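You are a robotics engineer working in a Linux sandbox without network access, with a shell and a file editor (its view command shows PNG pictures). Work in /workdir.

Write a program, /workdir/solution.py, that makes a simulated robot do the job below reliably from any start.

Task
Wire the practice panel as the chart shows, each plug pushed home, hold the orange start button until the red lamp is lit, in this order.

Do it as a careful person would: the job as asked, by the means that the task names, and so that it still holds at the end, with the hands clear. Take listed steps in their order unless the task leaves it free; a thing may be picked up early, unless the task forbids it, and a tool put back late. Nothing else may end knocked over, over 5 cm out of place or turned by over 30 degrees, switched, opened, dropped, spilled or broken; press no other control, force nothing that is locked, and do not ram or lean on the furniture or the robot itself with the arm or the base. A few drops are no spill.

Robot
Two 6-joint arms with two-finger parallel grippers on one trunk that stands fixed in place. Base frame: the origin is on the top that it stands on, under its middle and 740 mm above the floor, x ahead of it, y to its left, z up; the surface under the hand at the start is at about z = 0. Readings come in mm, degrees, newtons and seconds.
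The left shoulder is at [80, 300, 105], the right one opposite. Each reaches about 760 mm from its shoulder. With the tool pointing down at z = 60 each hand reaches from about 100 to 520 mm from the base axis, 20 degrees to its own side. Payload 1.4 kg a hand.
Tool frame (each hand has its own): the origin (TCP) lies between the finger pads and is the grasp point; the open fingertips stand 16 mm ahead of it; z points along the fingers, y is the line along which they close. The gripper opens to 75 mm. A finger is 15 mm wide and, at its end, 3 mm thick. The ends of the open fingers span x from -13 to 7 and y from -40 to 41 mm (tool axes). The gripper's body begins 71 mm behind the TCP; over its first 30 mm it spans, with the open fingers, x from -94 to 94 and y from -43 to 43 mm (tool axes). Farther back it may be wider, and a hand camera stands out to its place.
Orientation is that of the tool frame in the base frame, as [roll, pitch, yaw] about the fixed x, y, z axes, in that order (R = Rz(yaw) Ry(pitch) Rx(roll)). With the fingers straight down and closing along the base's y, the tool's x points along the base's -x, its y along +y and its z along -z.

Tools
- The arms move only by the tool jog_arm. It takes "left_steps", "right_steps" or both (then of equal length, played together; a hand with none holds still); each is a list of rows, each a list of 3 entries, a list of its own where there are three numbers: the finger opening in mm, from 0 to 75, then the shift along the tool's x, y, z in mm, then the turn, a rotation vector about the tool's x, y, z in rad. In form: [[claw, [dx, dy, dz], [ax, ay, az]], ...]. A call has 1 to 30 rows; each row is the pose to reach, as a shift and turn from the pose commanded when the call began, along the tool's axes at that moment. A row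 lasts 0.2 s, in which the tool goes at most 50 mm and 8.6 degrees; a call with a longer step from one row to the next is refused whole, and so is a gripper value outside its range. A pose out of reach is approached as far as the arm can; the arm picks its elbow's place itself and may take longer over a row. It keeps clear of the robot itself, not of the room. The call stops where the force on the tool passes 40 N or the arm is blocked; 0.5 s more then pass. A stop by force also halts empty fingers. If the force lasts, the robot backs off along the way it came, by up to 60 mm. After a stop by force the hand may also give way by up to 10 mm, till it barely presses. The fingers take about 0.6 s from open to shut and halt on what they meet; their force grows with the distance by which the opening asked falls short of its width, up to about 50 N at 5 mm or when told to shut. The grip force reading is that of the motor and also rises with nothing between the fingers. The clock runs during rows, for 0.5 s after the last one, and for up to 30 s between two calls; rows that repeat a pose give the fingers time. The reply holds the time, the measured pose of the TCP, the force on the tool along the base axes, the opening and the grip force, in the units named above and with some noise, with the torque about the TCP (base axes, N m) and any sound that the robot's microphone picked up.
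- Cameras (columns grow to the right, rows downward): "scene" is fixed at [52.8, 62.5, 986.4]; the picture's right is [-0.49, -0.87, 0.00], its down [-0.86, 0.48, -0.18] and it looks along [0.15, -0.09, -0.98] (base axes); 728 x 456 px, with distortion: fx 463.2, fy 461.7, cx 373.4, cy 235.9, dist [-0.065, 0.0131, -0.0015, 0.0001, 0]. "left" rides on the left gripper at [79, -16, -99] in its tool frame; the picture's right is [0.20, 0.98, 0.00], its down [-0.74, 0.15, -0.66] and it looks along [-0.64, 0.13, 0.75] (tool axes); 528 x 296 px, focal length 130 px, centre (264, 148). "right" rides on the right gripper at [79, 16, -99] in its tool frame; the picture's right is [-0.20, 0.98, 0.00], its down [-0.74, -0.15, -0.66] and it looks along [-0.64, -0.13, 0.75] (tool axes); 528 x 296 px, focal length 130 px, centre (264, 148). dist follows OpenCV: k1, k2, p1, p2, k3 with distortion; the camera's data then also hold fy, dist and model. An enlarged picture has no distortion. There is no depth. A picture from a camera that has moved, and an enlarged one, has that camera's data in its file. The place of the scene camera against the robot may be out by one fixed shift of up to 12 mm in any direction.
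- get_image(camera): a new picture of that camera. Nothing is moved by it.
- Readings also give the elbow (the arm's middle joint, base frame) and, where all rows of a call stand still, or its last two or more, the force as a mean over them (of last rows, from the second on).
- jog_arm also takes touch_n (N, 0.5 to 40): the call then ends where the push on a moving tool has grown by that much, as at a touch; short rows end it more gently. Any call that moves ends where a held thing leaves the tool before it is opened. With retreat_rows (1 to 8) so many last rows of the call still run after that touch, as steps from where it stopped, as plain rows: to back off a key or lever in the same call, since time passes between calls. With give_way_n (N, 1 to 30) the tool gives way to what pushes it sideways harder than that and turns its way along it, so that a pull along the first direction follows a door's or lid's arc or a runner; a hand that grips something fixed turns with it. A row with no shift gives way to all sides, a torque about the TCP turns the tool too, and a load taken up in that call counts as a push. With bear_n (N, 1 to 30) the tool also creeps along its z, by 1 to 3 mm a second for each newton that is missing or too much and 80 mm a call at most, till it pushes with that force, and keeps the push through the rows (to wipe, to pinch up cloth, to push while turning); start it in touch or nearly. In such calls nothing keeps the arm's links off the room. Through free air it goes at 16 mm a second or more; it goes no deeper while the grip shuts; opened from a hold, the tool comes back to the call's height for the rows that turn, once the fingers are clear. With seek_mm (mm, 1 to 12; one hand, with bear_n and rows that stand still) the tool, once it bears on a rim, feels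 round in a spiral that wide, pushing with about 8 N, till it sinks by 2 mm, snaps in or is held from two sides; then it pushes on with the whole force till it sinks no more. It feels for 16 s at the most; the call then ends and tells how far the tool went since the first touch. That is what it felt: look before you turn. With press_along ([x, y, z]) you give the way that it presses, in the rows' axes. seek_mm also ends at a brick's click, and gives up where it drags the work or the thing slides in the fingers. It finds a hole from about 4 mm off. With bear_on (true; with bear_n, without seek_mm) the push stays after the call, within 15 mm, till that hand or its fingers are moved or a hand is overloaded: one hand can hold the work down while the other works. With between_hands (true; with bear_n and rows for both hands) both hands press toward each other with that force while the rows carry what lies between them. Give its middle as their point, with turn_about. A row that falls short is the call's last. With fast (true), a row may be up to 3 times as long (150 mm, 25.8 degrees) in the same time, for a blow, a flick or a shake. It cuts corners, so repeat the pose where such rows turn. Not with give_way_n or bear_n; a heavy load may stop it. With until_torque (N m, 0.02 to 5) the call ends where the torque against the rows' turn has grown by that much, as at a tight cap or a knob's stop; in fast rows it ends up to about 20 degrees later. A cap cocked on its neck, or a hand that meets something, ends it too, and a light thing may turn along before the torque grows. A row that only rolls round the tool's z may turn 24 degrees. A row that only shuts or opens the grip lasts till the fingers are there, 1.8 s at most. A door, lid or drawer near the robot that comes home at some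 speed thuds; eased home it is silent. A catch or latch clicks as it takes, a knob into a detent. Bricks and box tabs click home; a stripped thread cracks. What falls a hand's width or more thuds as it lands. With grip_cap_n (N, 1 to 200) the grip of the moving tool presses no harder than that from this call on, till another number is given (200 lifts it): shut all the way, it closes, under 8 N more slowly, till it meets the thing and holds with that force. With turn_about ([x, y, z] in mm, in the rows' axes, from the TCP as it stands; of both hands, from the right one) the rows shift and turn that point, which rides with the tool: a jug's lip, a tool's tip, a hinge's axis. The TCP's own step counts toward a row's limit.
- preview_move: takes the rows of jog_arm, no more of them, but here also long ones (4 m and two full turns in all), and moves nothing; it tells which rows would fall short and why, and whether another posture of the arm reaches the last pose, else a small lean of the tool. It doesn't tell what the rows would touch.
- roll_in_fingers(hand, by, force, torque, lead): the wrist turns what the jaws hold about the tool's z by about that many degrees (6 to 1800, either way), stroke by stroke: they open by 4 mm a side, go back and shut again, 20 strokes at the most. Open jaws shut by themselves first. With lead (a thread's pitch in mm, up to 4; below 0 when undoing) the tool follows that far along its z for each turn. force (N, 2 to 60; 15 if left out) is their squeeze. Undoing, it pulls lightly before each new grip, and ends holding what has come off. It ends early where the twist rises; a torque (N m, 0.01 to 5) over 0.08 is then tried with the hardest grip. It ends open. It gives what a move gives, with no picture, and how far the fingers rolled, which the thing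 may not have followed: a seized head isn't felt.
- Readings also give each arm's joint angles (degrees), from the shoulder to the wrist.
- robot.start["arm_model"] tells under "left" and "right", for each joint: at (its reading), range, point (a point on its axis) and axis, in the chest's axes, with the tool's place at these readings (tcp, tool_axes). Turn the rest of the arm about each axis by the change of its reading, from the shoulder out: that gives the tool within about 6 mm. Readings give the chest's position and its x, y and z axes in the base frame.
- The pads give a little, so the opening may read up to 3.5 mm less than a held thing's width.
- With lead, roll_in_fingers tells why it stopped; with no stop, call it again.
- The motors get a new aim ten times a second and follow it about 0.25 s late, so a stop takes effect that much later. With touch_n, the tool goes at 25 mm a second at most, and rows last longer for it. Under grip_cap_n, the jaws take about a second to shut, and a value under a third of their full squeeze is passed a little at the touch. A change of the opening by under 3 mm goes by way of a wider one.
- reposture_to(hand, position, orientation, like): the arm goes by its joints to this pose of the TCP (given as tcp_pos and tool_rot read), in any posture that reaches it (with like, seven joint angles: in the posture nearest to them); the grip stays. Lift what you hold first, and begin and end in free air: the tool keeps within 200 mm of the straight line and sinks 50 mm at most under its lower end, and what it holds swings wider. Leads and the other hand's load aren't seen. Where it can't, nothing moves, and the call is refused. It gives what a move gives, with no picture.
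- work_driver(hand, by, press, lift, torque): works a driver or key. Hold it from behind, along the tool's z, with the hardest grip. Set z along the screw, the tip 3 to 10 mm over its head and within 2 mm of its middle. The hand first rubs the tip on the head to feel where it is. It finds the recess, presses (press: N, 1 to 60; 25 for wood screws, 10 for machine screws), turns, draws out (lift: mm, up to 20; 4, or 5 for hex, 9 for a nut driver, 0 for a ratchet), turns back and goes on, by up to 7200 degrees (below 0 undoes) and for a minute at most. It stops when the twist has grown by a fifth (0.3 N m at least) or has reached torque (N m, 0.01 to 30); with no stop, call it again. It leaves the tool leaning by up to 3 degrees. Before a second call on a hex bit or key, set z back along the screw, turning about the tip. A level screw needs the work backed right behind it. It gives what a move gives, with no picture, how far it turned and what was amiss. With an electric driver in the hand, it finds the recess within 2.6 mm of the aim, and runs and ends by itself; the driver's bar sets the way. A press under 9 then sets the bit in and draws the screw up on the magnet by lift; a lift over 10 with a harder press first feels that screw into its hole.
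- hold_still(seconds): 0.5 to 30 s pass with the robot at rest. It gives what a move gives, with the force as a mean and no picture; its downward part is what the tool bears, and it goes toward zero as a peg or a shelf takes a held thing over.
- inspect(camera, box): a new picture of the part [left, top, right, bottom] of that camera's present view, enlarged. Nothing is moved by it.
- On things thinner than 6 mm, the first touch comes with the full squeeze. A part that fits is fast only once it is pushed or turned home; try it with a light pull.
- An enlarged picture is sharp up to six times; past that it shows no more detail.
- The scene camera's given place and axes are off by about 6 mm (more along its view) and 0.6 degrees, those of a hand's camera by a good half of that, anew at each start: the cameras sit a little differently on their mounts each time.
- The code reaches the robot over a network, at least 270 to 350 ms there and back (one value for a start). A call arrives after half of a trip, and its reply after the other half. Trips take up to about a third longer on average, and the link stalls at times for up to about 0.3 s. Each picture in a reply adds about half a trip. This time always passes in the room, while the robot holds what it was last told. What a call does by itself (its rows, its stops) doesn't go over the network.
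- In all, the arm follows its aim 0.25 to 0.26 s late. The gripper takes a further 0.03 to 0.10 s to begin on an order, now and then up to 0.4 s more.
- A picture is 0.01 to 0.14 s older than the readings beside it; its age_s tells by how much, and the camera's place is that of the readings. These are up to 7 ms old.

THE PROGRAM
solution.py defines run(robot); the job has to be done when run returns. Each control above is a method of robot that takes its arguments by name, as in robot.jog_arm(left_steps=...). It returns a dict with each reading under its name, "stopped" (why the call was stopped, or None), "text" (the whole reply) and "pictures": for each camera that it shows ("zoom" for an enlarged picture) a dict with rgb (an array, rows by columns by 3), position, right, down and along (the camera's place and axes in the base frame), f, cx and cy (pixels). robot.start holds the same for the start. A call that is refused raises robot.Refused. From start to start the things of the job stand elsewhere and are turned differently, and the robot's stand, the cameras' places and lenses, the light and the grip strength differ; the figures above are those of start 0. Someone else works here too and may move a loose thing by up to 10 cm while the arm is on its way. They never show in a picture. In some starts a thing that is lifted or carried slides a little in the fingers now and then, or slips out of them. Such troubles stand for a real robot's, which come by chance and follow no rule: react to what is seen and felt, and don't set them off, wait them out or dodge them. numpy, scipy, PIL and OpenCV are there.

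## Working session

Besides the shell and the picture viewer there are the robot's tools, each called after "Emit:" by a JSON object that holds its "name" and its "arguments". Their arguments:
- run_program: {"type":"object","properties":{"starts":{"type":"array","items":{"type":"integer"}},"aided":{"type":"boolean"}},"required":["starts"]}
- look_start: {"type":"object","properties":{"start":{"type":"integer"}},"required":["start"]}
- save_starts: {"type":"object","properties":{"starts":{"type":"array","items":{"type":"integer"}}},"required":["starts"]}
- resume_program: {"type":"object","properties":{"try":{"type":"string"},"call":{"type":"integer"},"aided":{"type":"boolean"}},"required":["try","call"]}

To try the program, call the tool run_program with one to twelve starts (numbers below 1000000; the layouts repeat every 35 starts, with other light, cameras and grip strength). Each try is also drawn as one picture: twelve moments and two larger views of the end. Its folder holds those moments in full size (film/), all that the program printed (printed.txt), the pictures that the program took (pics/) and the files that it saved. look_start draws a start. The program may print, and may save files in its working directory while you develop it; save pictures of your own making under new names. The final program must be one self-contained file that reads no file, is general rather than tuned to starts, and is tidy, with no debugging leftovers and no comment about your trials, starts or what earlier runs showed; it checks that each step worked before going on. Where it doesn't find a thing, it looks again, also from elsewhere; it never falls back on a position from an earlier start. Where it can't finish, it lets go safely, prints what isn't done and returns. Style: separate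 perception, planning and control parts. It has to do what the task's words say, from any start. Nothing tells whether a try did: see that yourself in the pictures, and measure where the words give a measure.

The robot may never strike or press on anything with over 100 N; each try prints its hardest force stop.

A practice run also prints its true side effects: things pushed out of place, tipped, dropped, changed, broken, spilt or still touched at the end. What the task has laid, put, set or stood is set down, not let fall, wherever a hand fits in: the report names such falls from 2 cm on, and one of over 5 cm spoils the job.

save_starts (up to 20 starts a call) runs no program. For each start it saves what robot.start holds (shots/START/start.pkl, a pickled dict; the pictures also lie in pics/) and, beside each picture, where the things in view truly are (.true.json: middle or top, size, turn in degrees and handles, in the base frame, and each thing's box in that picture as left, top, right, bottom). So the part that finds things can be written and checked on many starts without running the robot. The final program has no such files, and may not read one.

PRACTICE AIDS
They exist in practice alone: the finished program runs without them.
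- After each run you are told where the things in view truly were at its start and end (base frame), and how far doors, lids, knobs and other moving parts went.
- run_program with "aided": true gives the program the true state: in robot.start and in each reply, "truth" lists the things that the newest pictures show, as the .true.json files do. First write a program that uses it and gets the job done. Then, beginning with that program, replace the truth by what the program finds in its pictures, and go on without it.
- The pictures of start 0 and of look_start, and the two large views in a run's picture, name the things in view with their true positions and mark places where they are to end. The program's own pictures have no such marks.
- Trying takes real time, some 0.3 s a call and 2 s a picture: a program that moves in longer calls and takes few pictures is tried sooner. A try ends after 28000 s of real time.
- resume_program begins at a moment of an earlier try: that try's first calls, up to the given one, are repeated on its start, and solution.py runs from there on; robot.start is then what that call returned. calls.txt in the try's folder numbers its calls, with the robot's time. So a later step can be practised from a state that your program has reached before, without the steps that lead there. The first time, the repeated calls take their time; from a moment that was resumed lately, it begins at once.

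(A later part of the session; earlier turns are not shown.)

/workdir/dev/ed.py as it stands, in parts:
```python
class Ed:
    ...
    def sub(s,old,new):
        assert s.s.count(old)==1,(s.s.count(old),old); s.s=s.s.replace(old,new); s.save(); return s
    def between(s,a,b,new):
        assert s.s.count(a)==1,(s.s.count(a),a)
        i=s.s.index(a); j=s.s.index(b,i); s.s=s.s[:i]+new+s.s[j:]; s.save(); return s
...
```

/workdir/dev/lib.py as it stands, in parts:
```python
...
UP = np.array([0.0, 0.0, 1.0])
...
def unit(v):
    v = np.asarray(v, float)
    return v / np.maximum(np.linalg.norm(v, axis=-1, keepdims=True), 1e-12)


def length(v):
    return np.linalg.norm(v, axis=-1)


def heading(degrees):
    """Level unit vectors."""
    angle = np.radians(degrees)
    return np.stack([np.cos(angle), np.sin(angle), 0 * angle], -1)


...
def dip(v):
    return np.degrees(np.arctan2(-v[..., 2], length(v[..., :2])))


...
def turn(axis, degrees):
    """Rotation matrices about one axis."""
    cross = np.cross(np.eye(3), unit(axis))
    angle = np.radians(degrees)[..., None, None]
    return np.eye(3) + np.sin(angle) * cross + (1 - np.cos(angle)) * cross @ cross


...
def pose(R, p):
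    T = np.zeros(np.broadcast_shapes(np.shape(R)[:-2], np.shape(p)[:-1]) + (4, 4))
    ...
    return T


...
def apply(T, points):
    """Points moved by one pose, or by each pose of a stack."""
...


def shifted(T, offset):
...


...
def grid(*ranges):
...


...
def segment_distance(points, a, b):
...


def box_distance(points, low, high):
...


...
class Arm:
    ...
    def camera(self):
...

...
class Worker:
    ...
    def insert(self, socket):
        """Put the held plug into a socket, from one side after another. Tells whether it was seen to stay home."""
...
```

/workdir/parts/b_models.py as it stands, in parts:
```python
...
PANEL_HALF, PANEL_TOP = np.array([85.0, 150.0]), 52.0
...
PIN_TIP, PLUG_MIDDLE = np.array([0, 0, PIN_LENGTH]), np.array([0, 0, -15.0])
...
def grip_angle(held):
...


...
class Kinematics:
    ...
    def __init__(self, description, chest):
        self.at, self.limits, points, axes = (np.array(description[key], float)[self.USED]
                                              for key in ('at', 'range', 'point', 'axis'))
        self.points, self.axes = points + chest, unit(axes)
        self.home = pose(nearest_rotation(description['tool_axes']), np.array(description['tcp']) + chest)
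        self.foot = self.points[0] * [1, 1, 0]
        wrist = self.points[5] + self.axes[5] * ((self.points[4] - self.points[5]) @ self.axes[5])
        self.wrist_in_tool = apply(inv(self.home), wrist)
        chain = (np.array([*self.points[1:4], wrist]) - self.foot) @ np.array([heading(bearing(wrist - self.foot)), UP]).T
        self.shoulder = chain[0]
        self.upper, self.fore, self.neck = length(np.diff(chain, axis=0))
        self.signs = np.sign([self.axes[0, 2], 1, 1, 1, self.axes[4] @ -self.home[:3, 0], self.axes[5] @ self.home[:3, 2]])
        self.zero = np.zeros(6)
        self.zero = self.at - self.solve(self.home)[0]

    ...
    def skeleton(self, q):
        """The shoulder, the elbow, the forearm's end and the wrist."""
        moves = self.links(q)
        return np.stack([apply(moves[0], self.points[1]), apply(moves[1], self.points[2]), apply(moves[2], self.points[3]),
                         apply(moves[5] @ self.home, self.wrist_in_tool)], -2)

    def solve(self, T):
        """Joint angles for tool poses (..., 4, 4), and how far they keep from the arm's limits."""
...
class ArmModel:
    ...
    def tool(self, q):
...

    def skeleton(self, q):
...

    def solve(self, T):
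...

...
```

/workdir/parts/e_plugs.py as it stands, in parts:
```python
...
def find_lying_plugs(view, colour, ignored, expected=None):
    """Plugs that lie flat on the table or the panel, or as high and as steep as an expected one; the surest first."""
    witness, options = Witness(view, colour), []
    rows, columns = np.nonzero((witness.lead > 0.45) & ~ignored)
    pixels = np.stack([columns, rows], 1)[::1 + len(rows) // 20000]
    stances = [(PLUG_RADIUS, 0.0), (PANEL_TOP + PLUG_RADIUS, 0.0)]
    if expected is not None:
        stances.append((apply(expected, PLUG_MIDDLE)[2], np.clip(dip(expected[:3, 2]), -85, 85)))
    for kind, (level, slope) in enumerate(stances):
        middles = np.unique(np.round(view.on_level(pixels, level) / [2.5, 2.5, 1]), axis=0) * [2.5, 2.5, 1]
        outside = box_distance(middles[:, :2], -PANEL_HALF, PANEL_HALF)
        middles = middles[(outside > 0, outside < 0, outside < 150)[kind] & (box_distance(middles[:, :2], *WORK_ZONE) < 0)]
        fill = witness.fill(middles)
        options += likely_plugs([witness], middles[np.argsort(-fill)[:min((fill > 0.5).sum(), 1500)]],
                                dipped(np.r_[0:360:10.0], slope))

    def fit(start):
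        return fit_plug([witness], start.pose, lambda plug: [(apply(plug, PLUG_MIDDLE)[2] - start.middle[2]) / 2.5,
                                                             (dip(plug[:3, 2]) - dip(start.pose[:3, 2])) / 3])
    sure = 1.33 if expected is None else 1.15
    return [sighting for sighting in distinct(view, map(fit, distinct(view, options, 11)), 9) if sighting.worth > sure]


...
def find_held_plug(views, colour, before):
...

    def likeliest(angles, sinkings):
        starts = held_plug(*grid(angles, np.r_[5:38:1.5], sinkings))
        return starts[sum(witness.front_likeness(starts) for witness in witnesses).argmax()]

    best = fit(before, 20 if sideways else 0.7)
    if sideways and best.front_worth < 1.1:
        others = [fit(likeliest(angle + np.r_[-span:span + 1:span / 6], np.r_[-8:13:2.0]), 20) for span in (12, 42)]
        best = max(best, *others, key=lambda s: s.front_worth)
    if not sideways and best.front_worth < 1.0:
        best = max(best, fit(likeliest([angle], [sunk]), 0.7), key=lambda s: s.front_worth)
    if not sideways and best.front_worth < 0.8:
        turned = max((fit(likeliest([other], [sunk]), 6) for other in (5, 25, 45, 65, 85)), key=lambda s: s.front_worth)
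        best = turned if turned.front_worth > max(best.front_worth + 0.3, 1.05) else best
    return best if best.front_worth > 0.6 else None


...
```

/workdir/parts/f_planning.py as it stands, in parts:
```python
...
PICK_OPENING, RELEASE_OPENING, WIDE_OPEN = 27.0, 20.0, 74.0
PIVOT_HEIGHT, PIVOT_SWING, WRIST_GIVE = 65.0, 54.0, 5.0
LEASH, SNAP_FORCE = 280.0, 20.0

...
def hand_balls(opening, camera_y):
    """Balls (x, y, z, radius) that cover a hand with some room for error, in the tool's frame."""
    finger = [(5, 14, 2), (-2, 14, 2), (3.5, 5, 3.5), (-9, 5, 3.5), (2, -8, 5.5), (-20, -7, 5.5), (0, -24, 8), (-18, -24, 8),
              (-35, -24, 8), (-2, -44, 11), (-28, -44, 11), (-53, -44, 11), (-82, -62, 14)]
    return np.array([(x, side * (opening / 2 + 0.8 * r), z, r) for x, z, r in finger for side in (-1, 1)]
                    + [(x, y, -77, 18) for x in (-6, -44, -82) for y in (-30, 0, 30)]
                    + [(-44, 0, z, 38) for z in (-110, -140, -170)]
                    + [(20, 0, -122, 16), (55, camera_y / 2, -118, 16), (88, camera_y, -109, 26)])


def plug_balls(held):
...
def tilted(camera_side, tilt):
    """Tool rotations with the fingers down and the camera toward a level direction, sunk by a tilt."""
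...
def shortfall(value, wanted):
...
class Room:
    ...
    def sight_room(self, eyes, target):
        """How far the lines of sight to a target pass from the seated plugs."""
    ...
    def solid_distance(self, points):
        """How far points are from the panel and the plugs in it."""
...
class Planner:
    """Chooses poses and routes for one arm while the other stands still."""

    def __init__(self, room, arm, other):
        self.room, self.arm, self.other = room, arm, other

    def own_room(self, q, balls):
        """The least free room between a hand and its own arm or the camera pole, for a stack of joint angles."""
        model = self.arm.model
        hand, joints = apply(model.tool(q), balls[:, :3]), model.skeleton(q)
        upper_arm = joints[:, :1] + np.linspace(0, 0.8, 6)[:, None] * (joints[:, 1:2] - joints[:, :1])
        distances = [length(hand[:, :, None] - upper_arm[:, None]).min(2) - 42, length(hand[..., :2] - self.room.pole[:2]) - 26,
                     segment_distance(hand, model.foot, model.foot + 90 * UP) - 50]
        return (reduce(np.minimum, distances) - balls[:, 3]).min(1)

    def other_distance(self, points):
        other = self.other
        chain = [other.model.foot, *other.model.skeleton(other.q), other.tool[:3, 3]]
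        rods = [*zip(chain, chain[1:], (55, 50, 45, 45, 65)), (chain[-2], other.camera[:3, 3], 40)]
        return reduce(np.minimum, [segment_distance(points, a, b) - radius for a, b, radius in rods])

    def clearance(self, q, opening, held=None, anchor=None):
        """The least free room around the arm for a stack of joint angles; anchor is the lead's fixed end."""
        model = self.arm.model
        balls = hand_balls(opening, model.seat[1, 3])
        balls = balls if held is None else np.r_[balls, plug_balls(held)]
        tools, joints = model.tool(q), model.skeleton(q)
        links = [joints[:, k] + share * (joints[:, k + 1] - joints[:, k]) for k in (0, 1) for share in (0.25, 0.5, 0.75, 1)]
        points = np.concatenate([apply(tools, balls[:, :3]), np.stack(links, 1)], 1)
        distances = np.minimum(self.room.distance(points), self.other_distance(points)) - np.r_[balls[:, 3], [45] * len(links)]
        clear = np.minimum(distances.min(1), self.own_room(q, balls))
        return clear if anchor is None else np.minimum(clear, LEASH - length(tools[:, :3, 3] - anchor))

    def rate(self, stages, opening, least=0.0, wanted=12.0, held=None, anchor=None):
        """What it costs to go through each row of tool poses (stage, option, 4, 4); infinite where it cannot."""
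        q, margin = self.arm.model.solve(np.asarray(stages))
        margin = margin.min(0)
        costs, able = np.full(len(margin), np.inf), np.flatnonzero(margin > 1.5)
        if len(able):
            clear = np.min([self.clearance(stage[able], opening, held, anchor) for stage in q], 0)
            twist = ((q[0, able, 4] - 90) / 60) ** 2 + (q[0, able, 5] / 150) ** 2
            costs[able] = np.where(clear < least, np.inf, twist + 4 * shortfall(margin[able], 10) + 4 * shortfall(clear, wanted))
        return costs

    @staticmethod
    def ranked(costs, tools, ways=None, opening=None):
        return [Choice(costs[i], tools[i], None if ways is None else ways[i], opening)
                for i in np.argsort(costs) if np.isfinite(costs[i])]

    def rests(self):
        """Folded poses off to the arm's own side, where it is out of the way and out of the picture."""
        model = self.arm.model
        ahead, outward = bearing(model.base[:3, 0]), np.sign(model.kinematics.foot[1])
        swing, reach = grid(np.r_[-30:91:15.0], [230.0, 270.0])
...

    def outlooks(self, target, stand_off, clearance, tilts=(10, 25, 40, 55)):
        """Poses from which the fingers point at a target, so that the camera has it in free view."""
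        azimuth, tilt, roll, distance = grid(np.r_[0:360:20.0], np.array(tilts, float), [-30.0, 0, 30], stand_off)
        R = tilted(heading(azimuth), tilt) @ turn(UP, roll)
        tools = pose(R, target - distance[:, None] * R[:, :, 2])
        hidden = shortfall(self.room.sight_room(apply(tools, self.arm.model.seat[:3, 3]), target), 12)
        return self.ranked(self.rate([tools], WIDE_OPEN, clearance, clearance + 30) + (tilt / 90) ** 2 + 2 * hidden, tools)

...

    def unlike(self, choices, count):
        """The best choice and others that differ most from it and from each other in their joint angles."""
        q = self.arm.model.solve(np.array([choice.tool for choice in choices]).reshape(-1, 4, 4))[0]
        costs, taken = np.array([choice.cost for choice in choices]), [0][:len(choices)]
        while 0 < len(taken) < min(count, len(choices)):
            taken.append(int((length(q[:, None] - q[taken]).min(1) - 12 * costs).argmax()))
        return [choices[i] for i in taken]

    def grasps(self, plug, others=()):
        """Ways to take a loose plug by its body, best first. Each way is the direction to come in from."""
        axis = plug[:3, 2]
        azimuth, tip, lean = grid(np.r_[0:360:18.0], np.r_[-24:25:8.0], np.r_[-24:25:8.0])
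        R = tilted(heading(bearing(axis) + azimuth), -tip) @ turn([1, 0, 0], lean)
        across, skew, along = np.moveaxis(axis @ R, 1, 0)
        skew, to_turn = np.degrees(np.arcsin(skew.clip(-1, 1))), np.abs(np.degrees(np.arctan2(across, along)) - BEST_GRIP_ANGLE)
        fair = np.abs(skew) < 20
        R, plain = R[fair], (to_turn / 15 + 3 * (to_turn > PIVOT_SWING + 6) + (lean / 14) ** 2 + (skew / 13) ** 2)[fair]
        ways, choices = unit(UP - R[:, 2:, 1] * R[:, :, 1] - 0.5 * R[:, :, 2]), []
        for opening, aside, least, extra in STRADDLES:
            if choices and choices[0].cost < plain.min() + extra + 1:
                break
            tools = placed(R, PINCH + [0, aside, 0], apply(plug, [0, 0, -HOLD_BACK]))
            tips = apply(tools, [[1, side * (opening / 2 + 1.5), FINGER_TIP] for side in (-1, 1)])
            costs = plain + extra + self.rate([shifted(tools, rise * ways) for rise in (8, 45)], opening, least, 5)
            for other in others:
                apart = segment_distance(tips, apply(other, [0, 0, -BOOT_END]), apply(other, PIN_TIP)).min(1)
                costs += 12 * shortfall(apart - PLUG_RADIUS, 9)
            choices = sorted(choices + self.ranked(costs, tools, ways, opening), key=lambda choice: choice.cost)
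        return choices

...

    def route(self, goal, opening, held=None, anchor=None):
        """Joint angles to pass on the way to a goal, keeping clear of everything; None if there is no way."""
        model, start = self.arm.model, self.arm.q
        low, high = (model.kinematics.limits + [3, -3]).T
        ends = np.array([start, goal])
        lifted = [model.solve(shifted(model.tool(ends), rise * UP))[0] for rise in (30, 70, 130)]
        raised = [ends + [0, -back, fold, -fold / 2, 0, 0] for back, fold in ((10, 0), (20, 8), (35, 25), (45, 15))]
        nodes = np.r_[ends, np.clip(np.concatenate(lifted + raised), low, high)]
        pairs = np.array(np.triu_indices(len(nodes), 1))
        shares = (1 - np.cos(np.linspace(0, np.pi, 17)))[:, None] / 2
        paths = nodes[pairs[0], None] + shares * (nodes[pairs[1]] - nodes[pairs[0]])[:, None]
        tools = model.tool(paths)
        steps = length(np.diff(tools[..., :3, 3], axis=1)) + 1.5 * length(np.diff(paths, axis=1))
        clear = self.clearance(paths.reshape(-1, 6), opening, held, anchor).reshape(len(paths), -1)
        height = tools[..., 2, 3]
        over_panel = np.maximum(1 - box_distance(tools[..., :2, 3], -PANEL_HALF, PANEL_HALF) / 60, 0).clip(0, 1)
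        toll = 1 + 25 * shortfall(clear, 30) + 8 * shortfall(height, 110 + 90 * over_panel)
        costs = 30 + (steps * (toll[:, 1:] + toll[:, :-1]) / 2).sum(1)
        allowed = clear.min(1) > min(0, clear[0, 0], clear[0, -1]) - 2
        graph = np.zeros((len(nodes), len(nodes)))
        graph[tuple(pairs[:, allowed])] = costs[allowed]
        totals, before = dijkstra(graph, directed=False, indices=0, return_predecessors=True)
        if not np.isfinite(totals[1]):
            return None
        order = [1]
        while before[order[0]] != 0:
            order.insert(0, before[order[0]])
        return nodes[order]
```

View /workdir/dev/v.png

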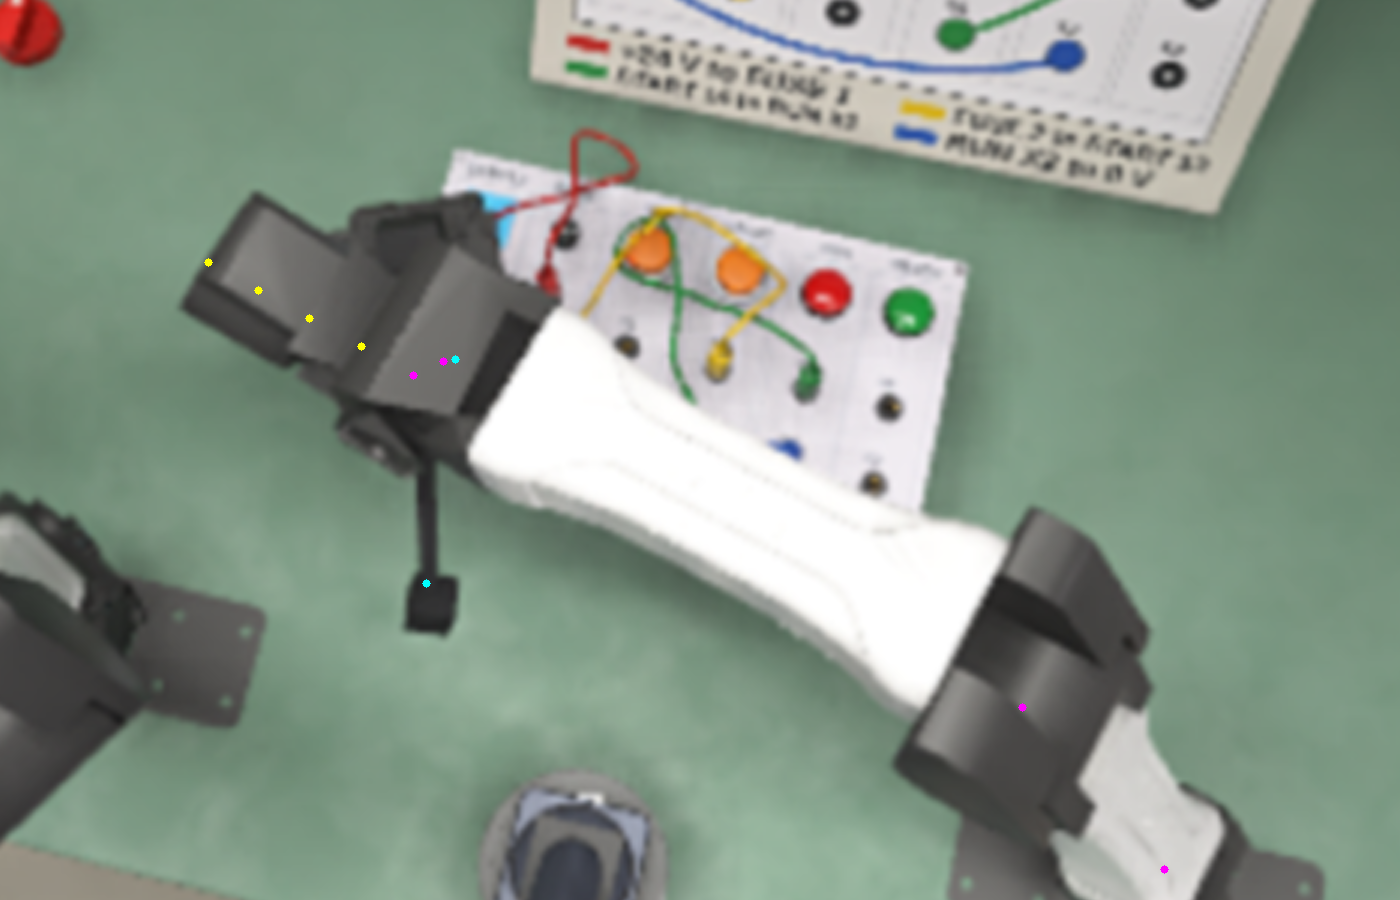

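```bash
cd /workdir && cp -r parts parts_v2 && cat dev/ed.py && cat > dev/e1.py <<'E'
from ed import Ed
e=Ed('parts/b_models.py')
e.sub("""        self.shoulder = chain[0]
""","""        self.shoulder = chain[0]
        self.nose = wrist + 72 * unit(np.cross(wrist - self.points[3], np.cross(UP, wrist - self.foot)))
""")
e.sub('''"""The shoulder, the elbow, the forearm's end and the wrist."""''','''"""The shoulder, the elbow, the forearm's end, the wrist, and the wrist's motor that stands out ahead of it."""''')
e.sub("apply(moves[5] @ self.home, self.wrist_in_tool)], -2)","apply(moves[5] @ self.home, self.wrist_in_tool), apply(moves[3], self.nose)], -2)")

e=Ed('parts/e_plugs.py')
e.sub("""    if expected is not None:
        stances.append((apply(expected, PLUG_MIDDLE)[2], np.clip(dip(expected[:3, 2]), -85, 85)))
""","""    if expected is not None:
        stance = apply(expected, PLUG_MIDDLE)[2], np.clip(dip(expected[:3, 2]), -85, 85)
        stances += [stance] * bool((np.abs(np.subtract(stances, stance)) > [8, 12]).any(1).all())
""")
e.sub("""        best = max(best, *others, key=lambda s: s.front_worth)
    if not sideways and best.front_worth < 1.0:""","""        best = max(best, *others, key=lambda s: s.front_worth - abs(grip_angle(s.pose) - angle) / 100)
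    if not sideways and best.front_worth < 1.0:""")

e=Ed('parts/f_planning.py')
e.sub("LEASH, SNAP_FORCE = 280.0, 20.0","LEASH, SNAP_FORCE = 255.0, 20.0")
e.sub("""    finger = [(5, 14, 2), (-2, 14, 2), (3.5, 5, 3.5), (-9, 5, 3.5), (2, -8, 5.5), (-20, -7, 5.5), (0, -24, 8), (-18, -24, 8),
              (-35, -24, 8), (-2, -44, 11), (-28, -44, 11), (-53, -44, 11), (-82, -62, 14)]""",
"""    finger = [(5, 14, 2), (-2, 14, 2), (3.5, 5, 3.5), (-9, 5, 3.5), (2, -8, 5.5), (-20, -7, 5.5), (-27, -15, 7), (0, -24, 8),
              (-35, -24, 8), (-44, -34, 10), (-2, -44, 11), (-28, -44, 11), (-53, -44, 11), (-67, -53, 12), (-82, -62, 14)]""")
e.sub('''    """Chooses poses and routes for one arm while the other stands still."""

    def __init__(self, room, arm, other):
        self.room, self.arm, self.other = room, arm, other
''','''    """Chooses poses and routes for one arm while the other stands still. It shuns postures that have failed."""

    def __init__(self, room, arm, other):
        self.room, self.arm, self.other, self.shunned = room, arm, other, []

    def shun(self, tool):
        self.shunned.append(self.arm.model.solve(tool)[0])
''')
e.between("    def other_distance(self, points):","    @staticmethod\n    def ranked",'''    def other_distance(self, points):
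        other = self.other
        chain = [other.model.foot, *other.model.skeleton(other.q)]
        rods = [*zip(chain, chain[1:], (55, 50, 45, 45, 42)), (chain[4], other.tool[:3, 3], 65), (chain[4], other.camera[:3, 3], 40)]
        return reduce(np.minimum, [segment_distance(points, a, b) - radius for a, b, radius in rods])

    def clearance(self, q, opening, held=None):
        """The least free room around the arm for a stack of joint angles."""
        model = self.arm.model
        balls = hand_balls(opening, model.seat[1, 3])
        balls = balls if held is None else np.r_[balls, plug_balls(held)]
        joints = model.skeleton(q)
        links = [joints[:, k] + share * (joints[:, k + 1] - joints[:, k]) for k in (0, 1) for share in (0.25, 0.5, 0.75, 1)]
        points = np.concatenate([apply(model.tool(q), balls[:, :3]), np.stack(links, 1), joints[:, 3:]], 1)
        distances = np.minimum(self.room.distance(points), self.other_distance(points)) - np.r_[balls[:, 3], [45] * 8, 42, 42]
        return np.minimum(distances.min(1), self.own_room(q, balls))

    @staticmethod
    def slack(tools, anchor):
        """How much farther the hand can take a lead from its fixed end."""
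        return np.full(tools.shape[:-2], LEASH) - (0 if anchor is None else length(tools[..., :3, 3] - anchor))

    def rate(self, stages, opening, least=0.0, wanted=12.0, held=None, anchor=None):
        """What it costs to go through each row of tool poses (stage, option, 4, 4); infinite where it cannot."""
        stages = np.asarray(stages)
        q, margin = self.arm.model.solve(stages)
        margin = margin.min(0)
        costs, able = np.full(len(margin), np.inf), np.flatnonzero(margin > 1.5)
        if len(able):
            q = q[:, able]
            clear = np.min([self.clearance(stage, opening, held) for stage in q], 0)
            clear = np.minimum(clear, self.slack(stages[:, able], anchor).min(0))
            twist = ((q[0, :, 4] - 90) / 60) ** 2 + (q[0, :, 5] / 150) ** 2
            twist += sum(9 * shortfall(length(q - failed).min(0), 50) for failed in self.shunned)
            costs[able] = np.where(clear < least, np.inf, twist + 4 * shortfall(margin[able], 10) + 4 * shortfall(clear, wanted))
        return costs

''')
e.between("    def outlooks(self, target","    def unlike(",'''    def outlooks(self, target, stand_off, clearance, tilts=(10, 25, 40, 55), slants=(0,)):
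        """Poses from which the camera has a target in free view: ahead of the fingers, or by a slant between them."""
        azimuth, tilt, roll, distance, slant = grid(np.r_[0:360:20.0], tilts, [-30.0, 0, 30], stand_off, slants)
        R = tilted(heading(azimuth), tilt) @ turn(UP, roll)
        tools = pose(R, target - distance[:, None] * (R @ turn([0, 1, 0], -slant))[:, :, 2])
        hidden = shortfall(self.room.sight_room(apply(tools, self.arm.model.seat[:3, 3]), target), 12)
        return self.ranked(self.rate([tools], WIDE_OPEN, clearance, clearance + 30) + (tilt / 90) ** 2 + 2 * hidden, tools)

    def lookouts(self, target):
        """Outlooks from which the plug in the other hand is seen from the side."""
        choices = self.outlooks(target, [130.0, 170.0, 220.0, 280.0, 350.0], 20, (0, 12, 24, 36, 48), (0, 25, 50))
        for choice in choices:
            sight = apply(choice.tool, self.arm.model.seat[:3, 3]) - target
            sideways, steepness = abs(unit(sight) @ self.other.tool[:3, 1]), dip(-sight)
            hidden = self.room.sight_room(np.array([target + sight]), target + 20 * UP)[0] < 4
            choice.cost += 8 * shortfall(sideways, 0.85) + 20 * (sideways < 0.35) + 3 * hidden + length(sight) / 150
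            choice.cost += ((steepness - 35) / 14) ** 4
        return sorted((choice for choice in choices if choice.cost < 20), key=lambda choice: choice.cost)

''')
e.sub("""            for other in others:
                apart = segment_distance(tips""","""            balls = hand_balls(opening, self.arm.model.seat[1, 3])[8:]
            sunk = (self.room.solid_distance(apply(shifted(tools, -2 * UP), balls[:, :3])) - balls[:, 3]).min(1)
            costs += np.where(sunk < least - 2, np.inf, 3 * shortfall(sunk, 8))
            for other in others:
                apart = segment_distance(tips""")
e.between("    def route(self, goal","        order = [1]",'''    def route(self, goal, opening, held=None, anchor=None):
        """Joint angles to pass on the way to a goal, keeping clear of everything; None if there is no way."""
        model, ends = self.arm.model, np.array([self.arm.q, goal])
        lifted = [model.solve(shifted(model.tool(ends), rise * UP))[0] for rise in (30, 70, 130)]
        raised = [ends + [0, -back, fold, -fold / 2, 0, 0] for back, fold in ((10, 0), (20, 8), (35, 25), (45, 15))]
        aside = [model.solve(shifted(model.tool(ends), 70 * way + 30 * UP))[0] for way in heading(np.r_[0:360:60.0])]
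        for passes, leeway in ((lifted + raised, 2), (lifted + raised + aside, 7)):
            nodes = np.r_[ends, np.clip(np.concatenate(passes), *(model.kinematics.limits + [3, -3]).T)]
            order = self.cheapest_way(nodes, leeway, opening, held, anchor)
            if order:
                return nodes[order]

    def cheapest_way(self, nodes, leeway, opening, held, anchor):
        """The nodes to pass from the first to the second. No room on the way is by a leeway tighter than at the ends."""
        pairs = np.array(np.triu_indices(len(nodes), 1))
        shares = (1 - np.cos(np.linspace(0, np.pi, 17)))[:, None] / 2
        paths = nodes[pairs[0], None] + shares * (nodes[pairs[1]] - nodes[pairs[0]])[:, None]
        tools = self.arm.model.tool(paths)
        steps = length(np.diff(tools[..., :3, 3], axis=1)) + 1.5 * length(np.diff(paths, axis=1))
        clear, slack = self.clearance(paths.reshape(-1, 6), opening, held).reshape(len(paths), -1), self.slack(tools, anchor)
        over_panel = np.maximum(1 - box_distance(tools[..., :2, 3], -PANEL_HALF, PANEL_HALF) / 60, 0).clip(0, 1)
        toll = 1 + 25 * shortfall(np.minimum(clear, slack), 30) + 8 * shortfall(tools[..., 2, 3], 110 + 90 * over_panel)
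        costs = 30 + (steps * (toll[:, 1:] + toll[:, :-1]) / 2).sum(1)
        allowed = np.all([room.min(1) > min(0, room[0, 0], room[0, -1]) - leeway for room in (clear, slack)], 0)
        graph = np.zeros((len(nodes), len(nodes)))
        graph[tuple(pairs[:, allowed])] = costs[allowed]
        totals, before = dijkstra(graph, directed=False, indices=0, return_predecessors=True)
        if not np.isfinite(totals[1]):
            return []
''')
e.sub("        return nodes[order]\n","        return order\n") if False else None
E
python - <<'E'
import sys; sys.path.insert(0,'dev')
exec(open('dev/e1.py').read())
E
tail -12 parts/f_planning.py
```

```text
class Ed:
    def __init__(s,p): s.path='/workdir/'+p; s.s=open(s.path).read()
    def sub(s,old,new):
        assert s.s.count(old)==1,(s.s.count(old),old); s.s=s.s.replace(old,new); s.save(); return s
    def between(s,a,b,new):
        assert s.s.count(a)==1,(s.s.count(a),a)
        i=s.s.index(a); j=s.s.index(b,i); s.s=s.s[:i]+new+s.s[j:]; s.save(); return s
    def save(s): open(s.path,'w').write(s.s)
        toll = 1 + 25 * shortfall(np.minimum(clear, slack), 30) + 8 * shortfall(tools[..., 2, 3], 110 + 90 * over_panel)
        costs = 30 + (steps * (toll[:, 1:] + toll[:, :-1]) / 2).sum(1)
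        allowed = np.all([room.min(1) > min(0, room[0, 0], room[0, -1]) - leeway for room in (clear, slack)], 0)
        graph = np.zeros((len(nodes), len(nodes)))
        graph[tuple(pairs[:, allowed])] = costs[allowed]
        totals, before = dijkstra(graph, directed=False, indices=0, return_predecessors=True)
        if not np.isfinite(totals[1]):
            return []
        order = [1]
        while before[order[0]] != 0:
            order.insert(0, before[order[0]])
        return nodes[order]
```

```bash
cd /workdir && ls && wc -l parts/*.py && cat build.py
```

```text
build.py
dev
parts
parts_v1
parts_v2
pics
runs
shots
solution.py
src
start0
   149 parts/a_geometry.py
   196 parts/b_models.py
   173 parts/c_pictures.py
   173 parts/d_panel.py
   278 parts/e_plugs.py
   291 parts/f_planning.py
   147 parts/g_control.py
   358 parts/h_skills.py
   301 parts/i_job.py
  2066 total
import glob,sys
def text(upto='z'):
    return '\n\n'.join(open(f).read().rstrip('\n')+'\n' for f in sorted(glob.glob('/workdir/parts/*.py')) if f.split('/')[-1][0]<=upto)
if __name__=='__main__':
    t=text(); open('/workdir/dev/lib.py','w').write(t)
    if len(sys.argv)>1:
        if sys.argv[1]=='final': open('/workdir/solution.py','w').write(t)
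        else: open('/workdir/solution.py','w').write(t+'\n\n'+open('/workdir/dev/'+sys.argv[1]).read())
```

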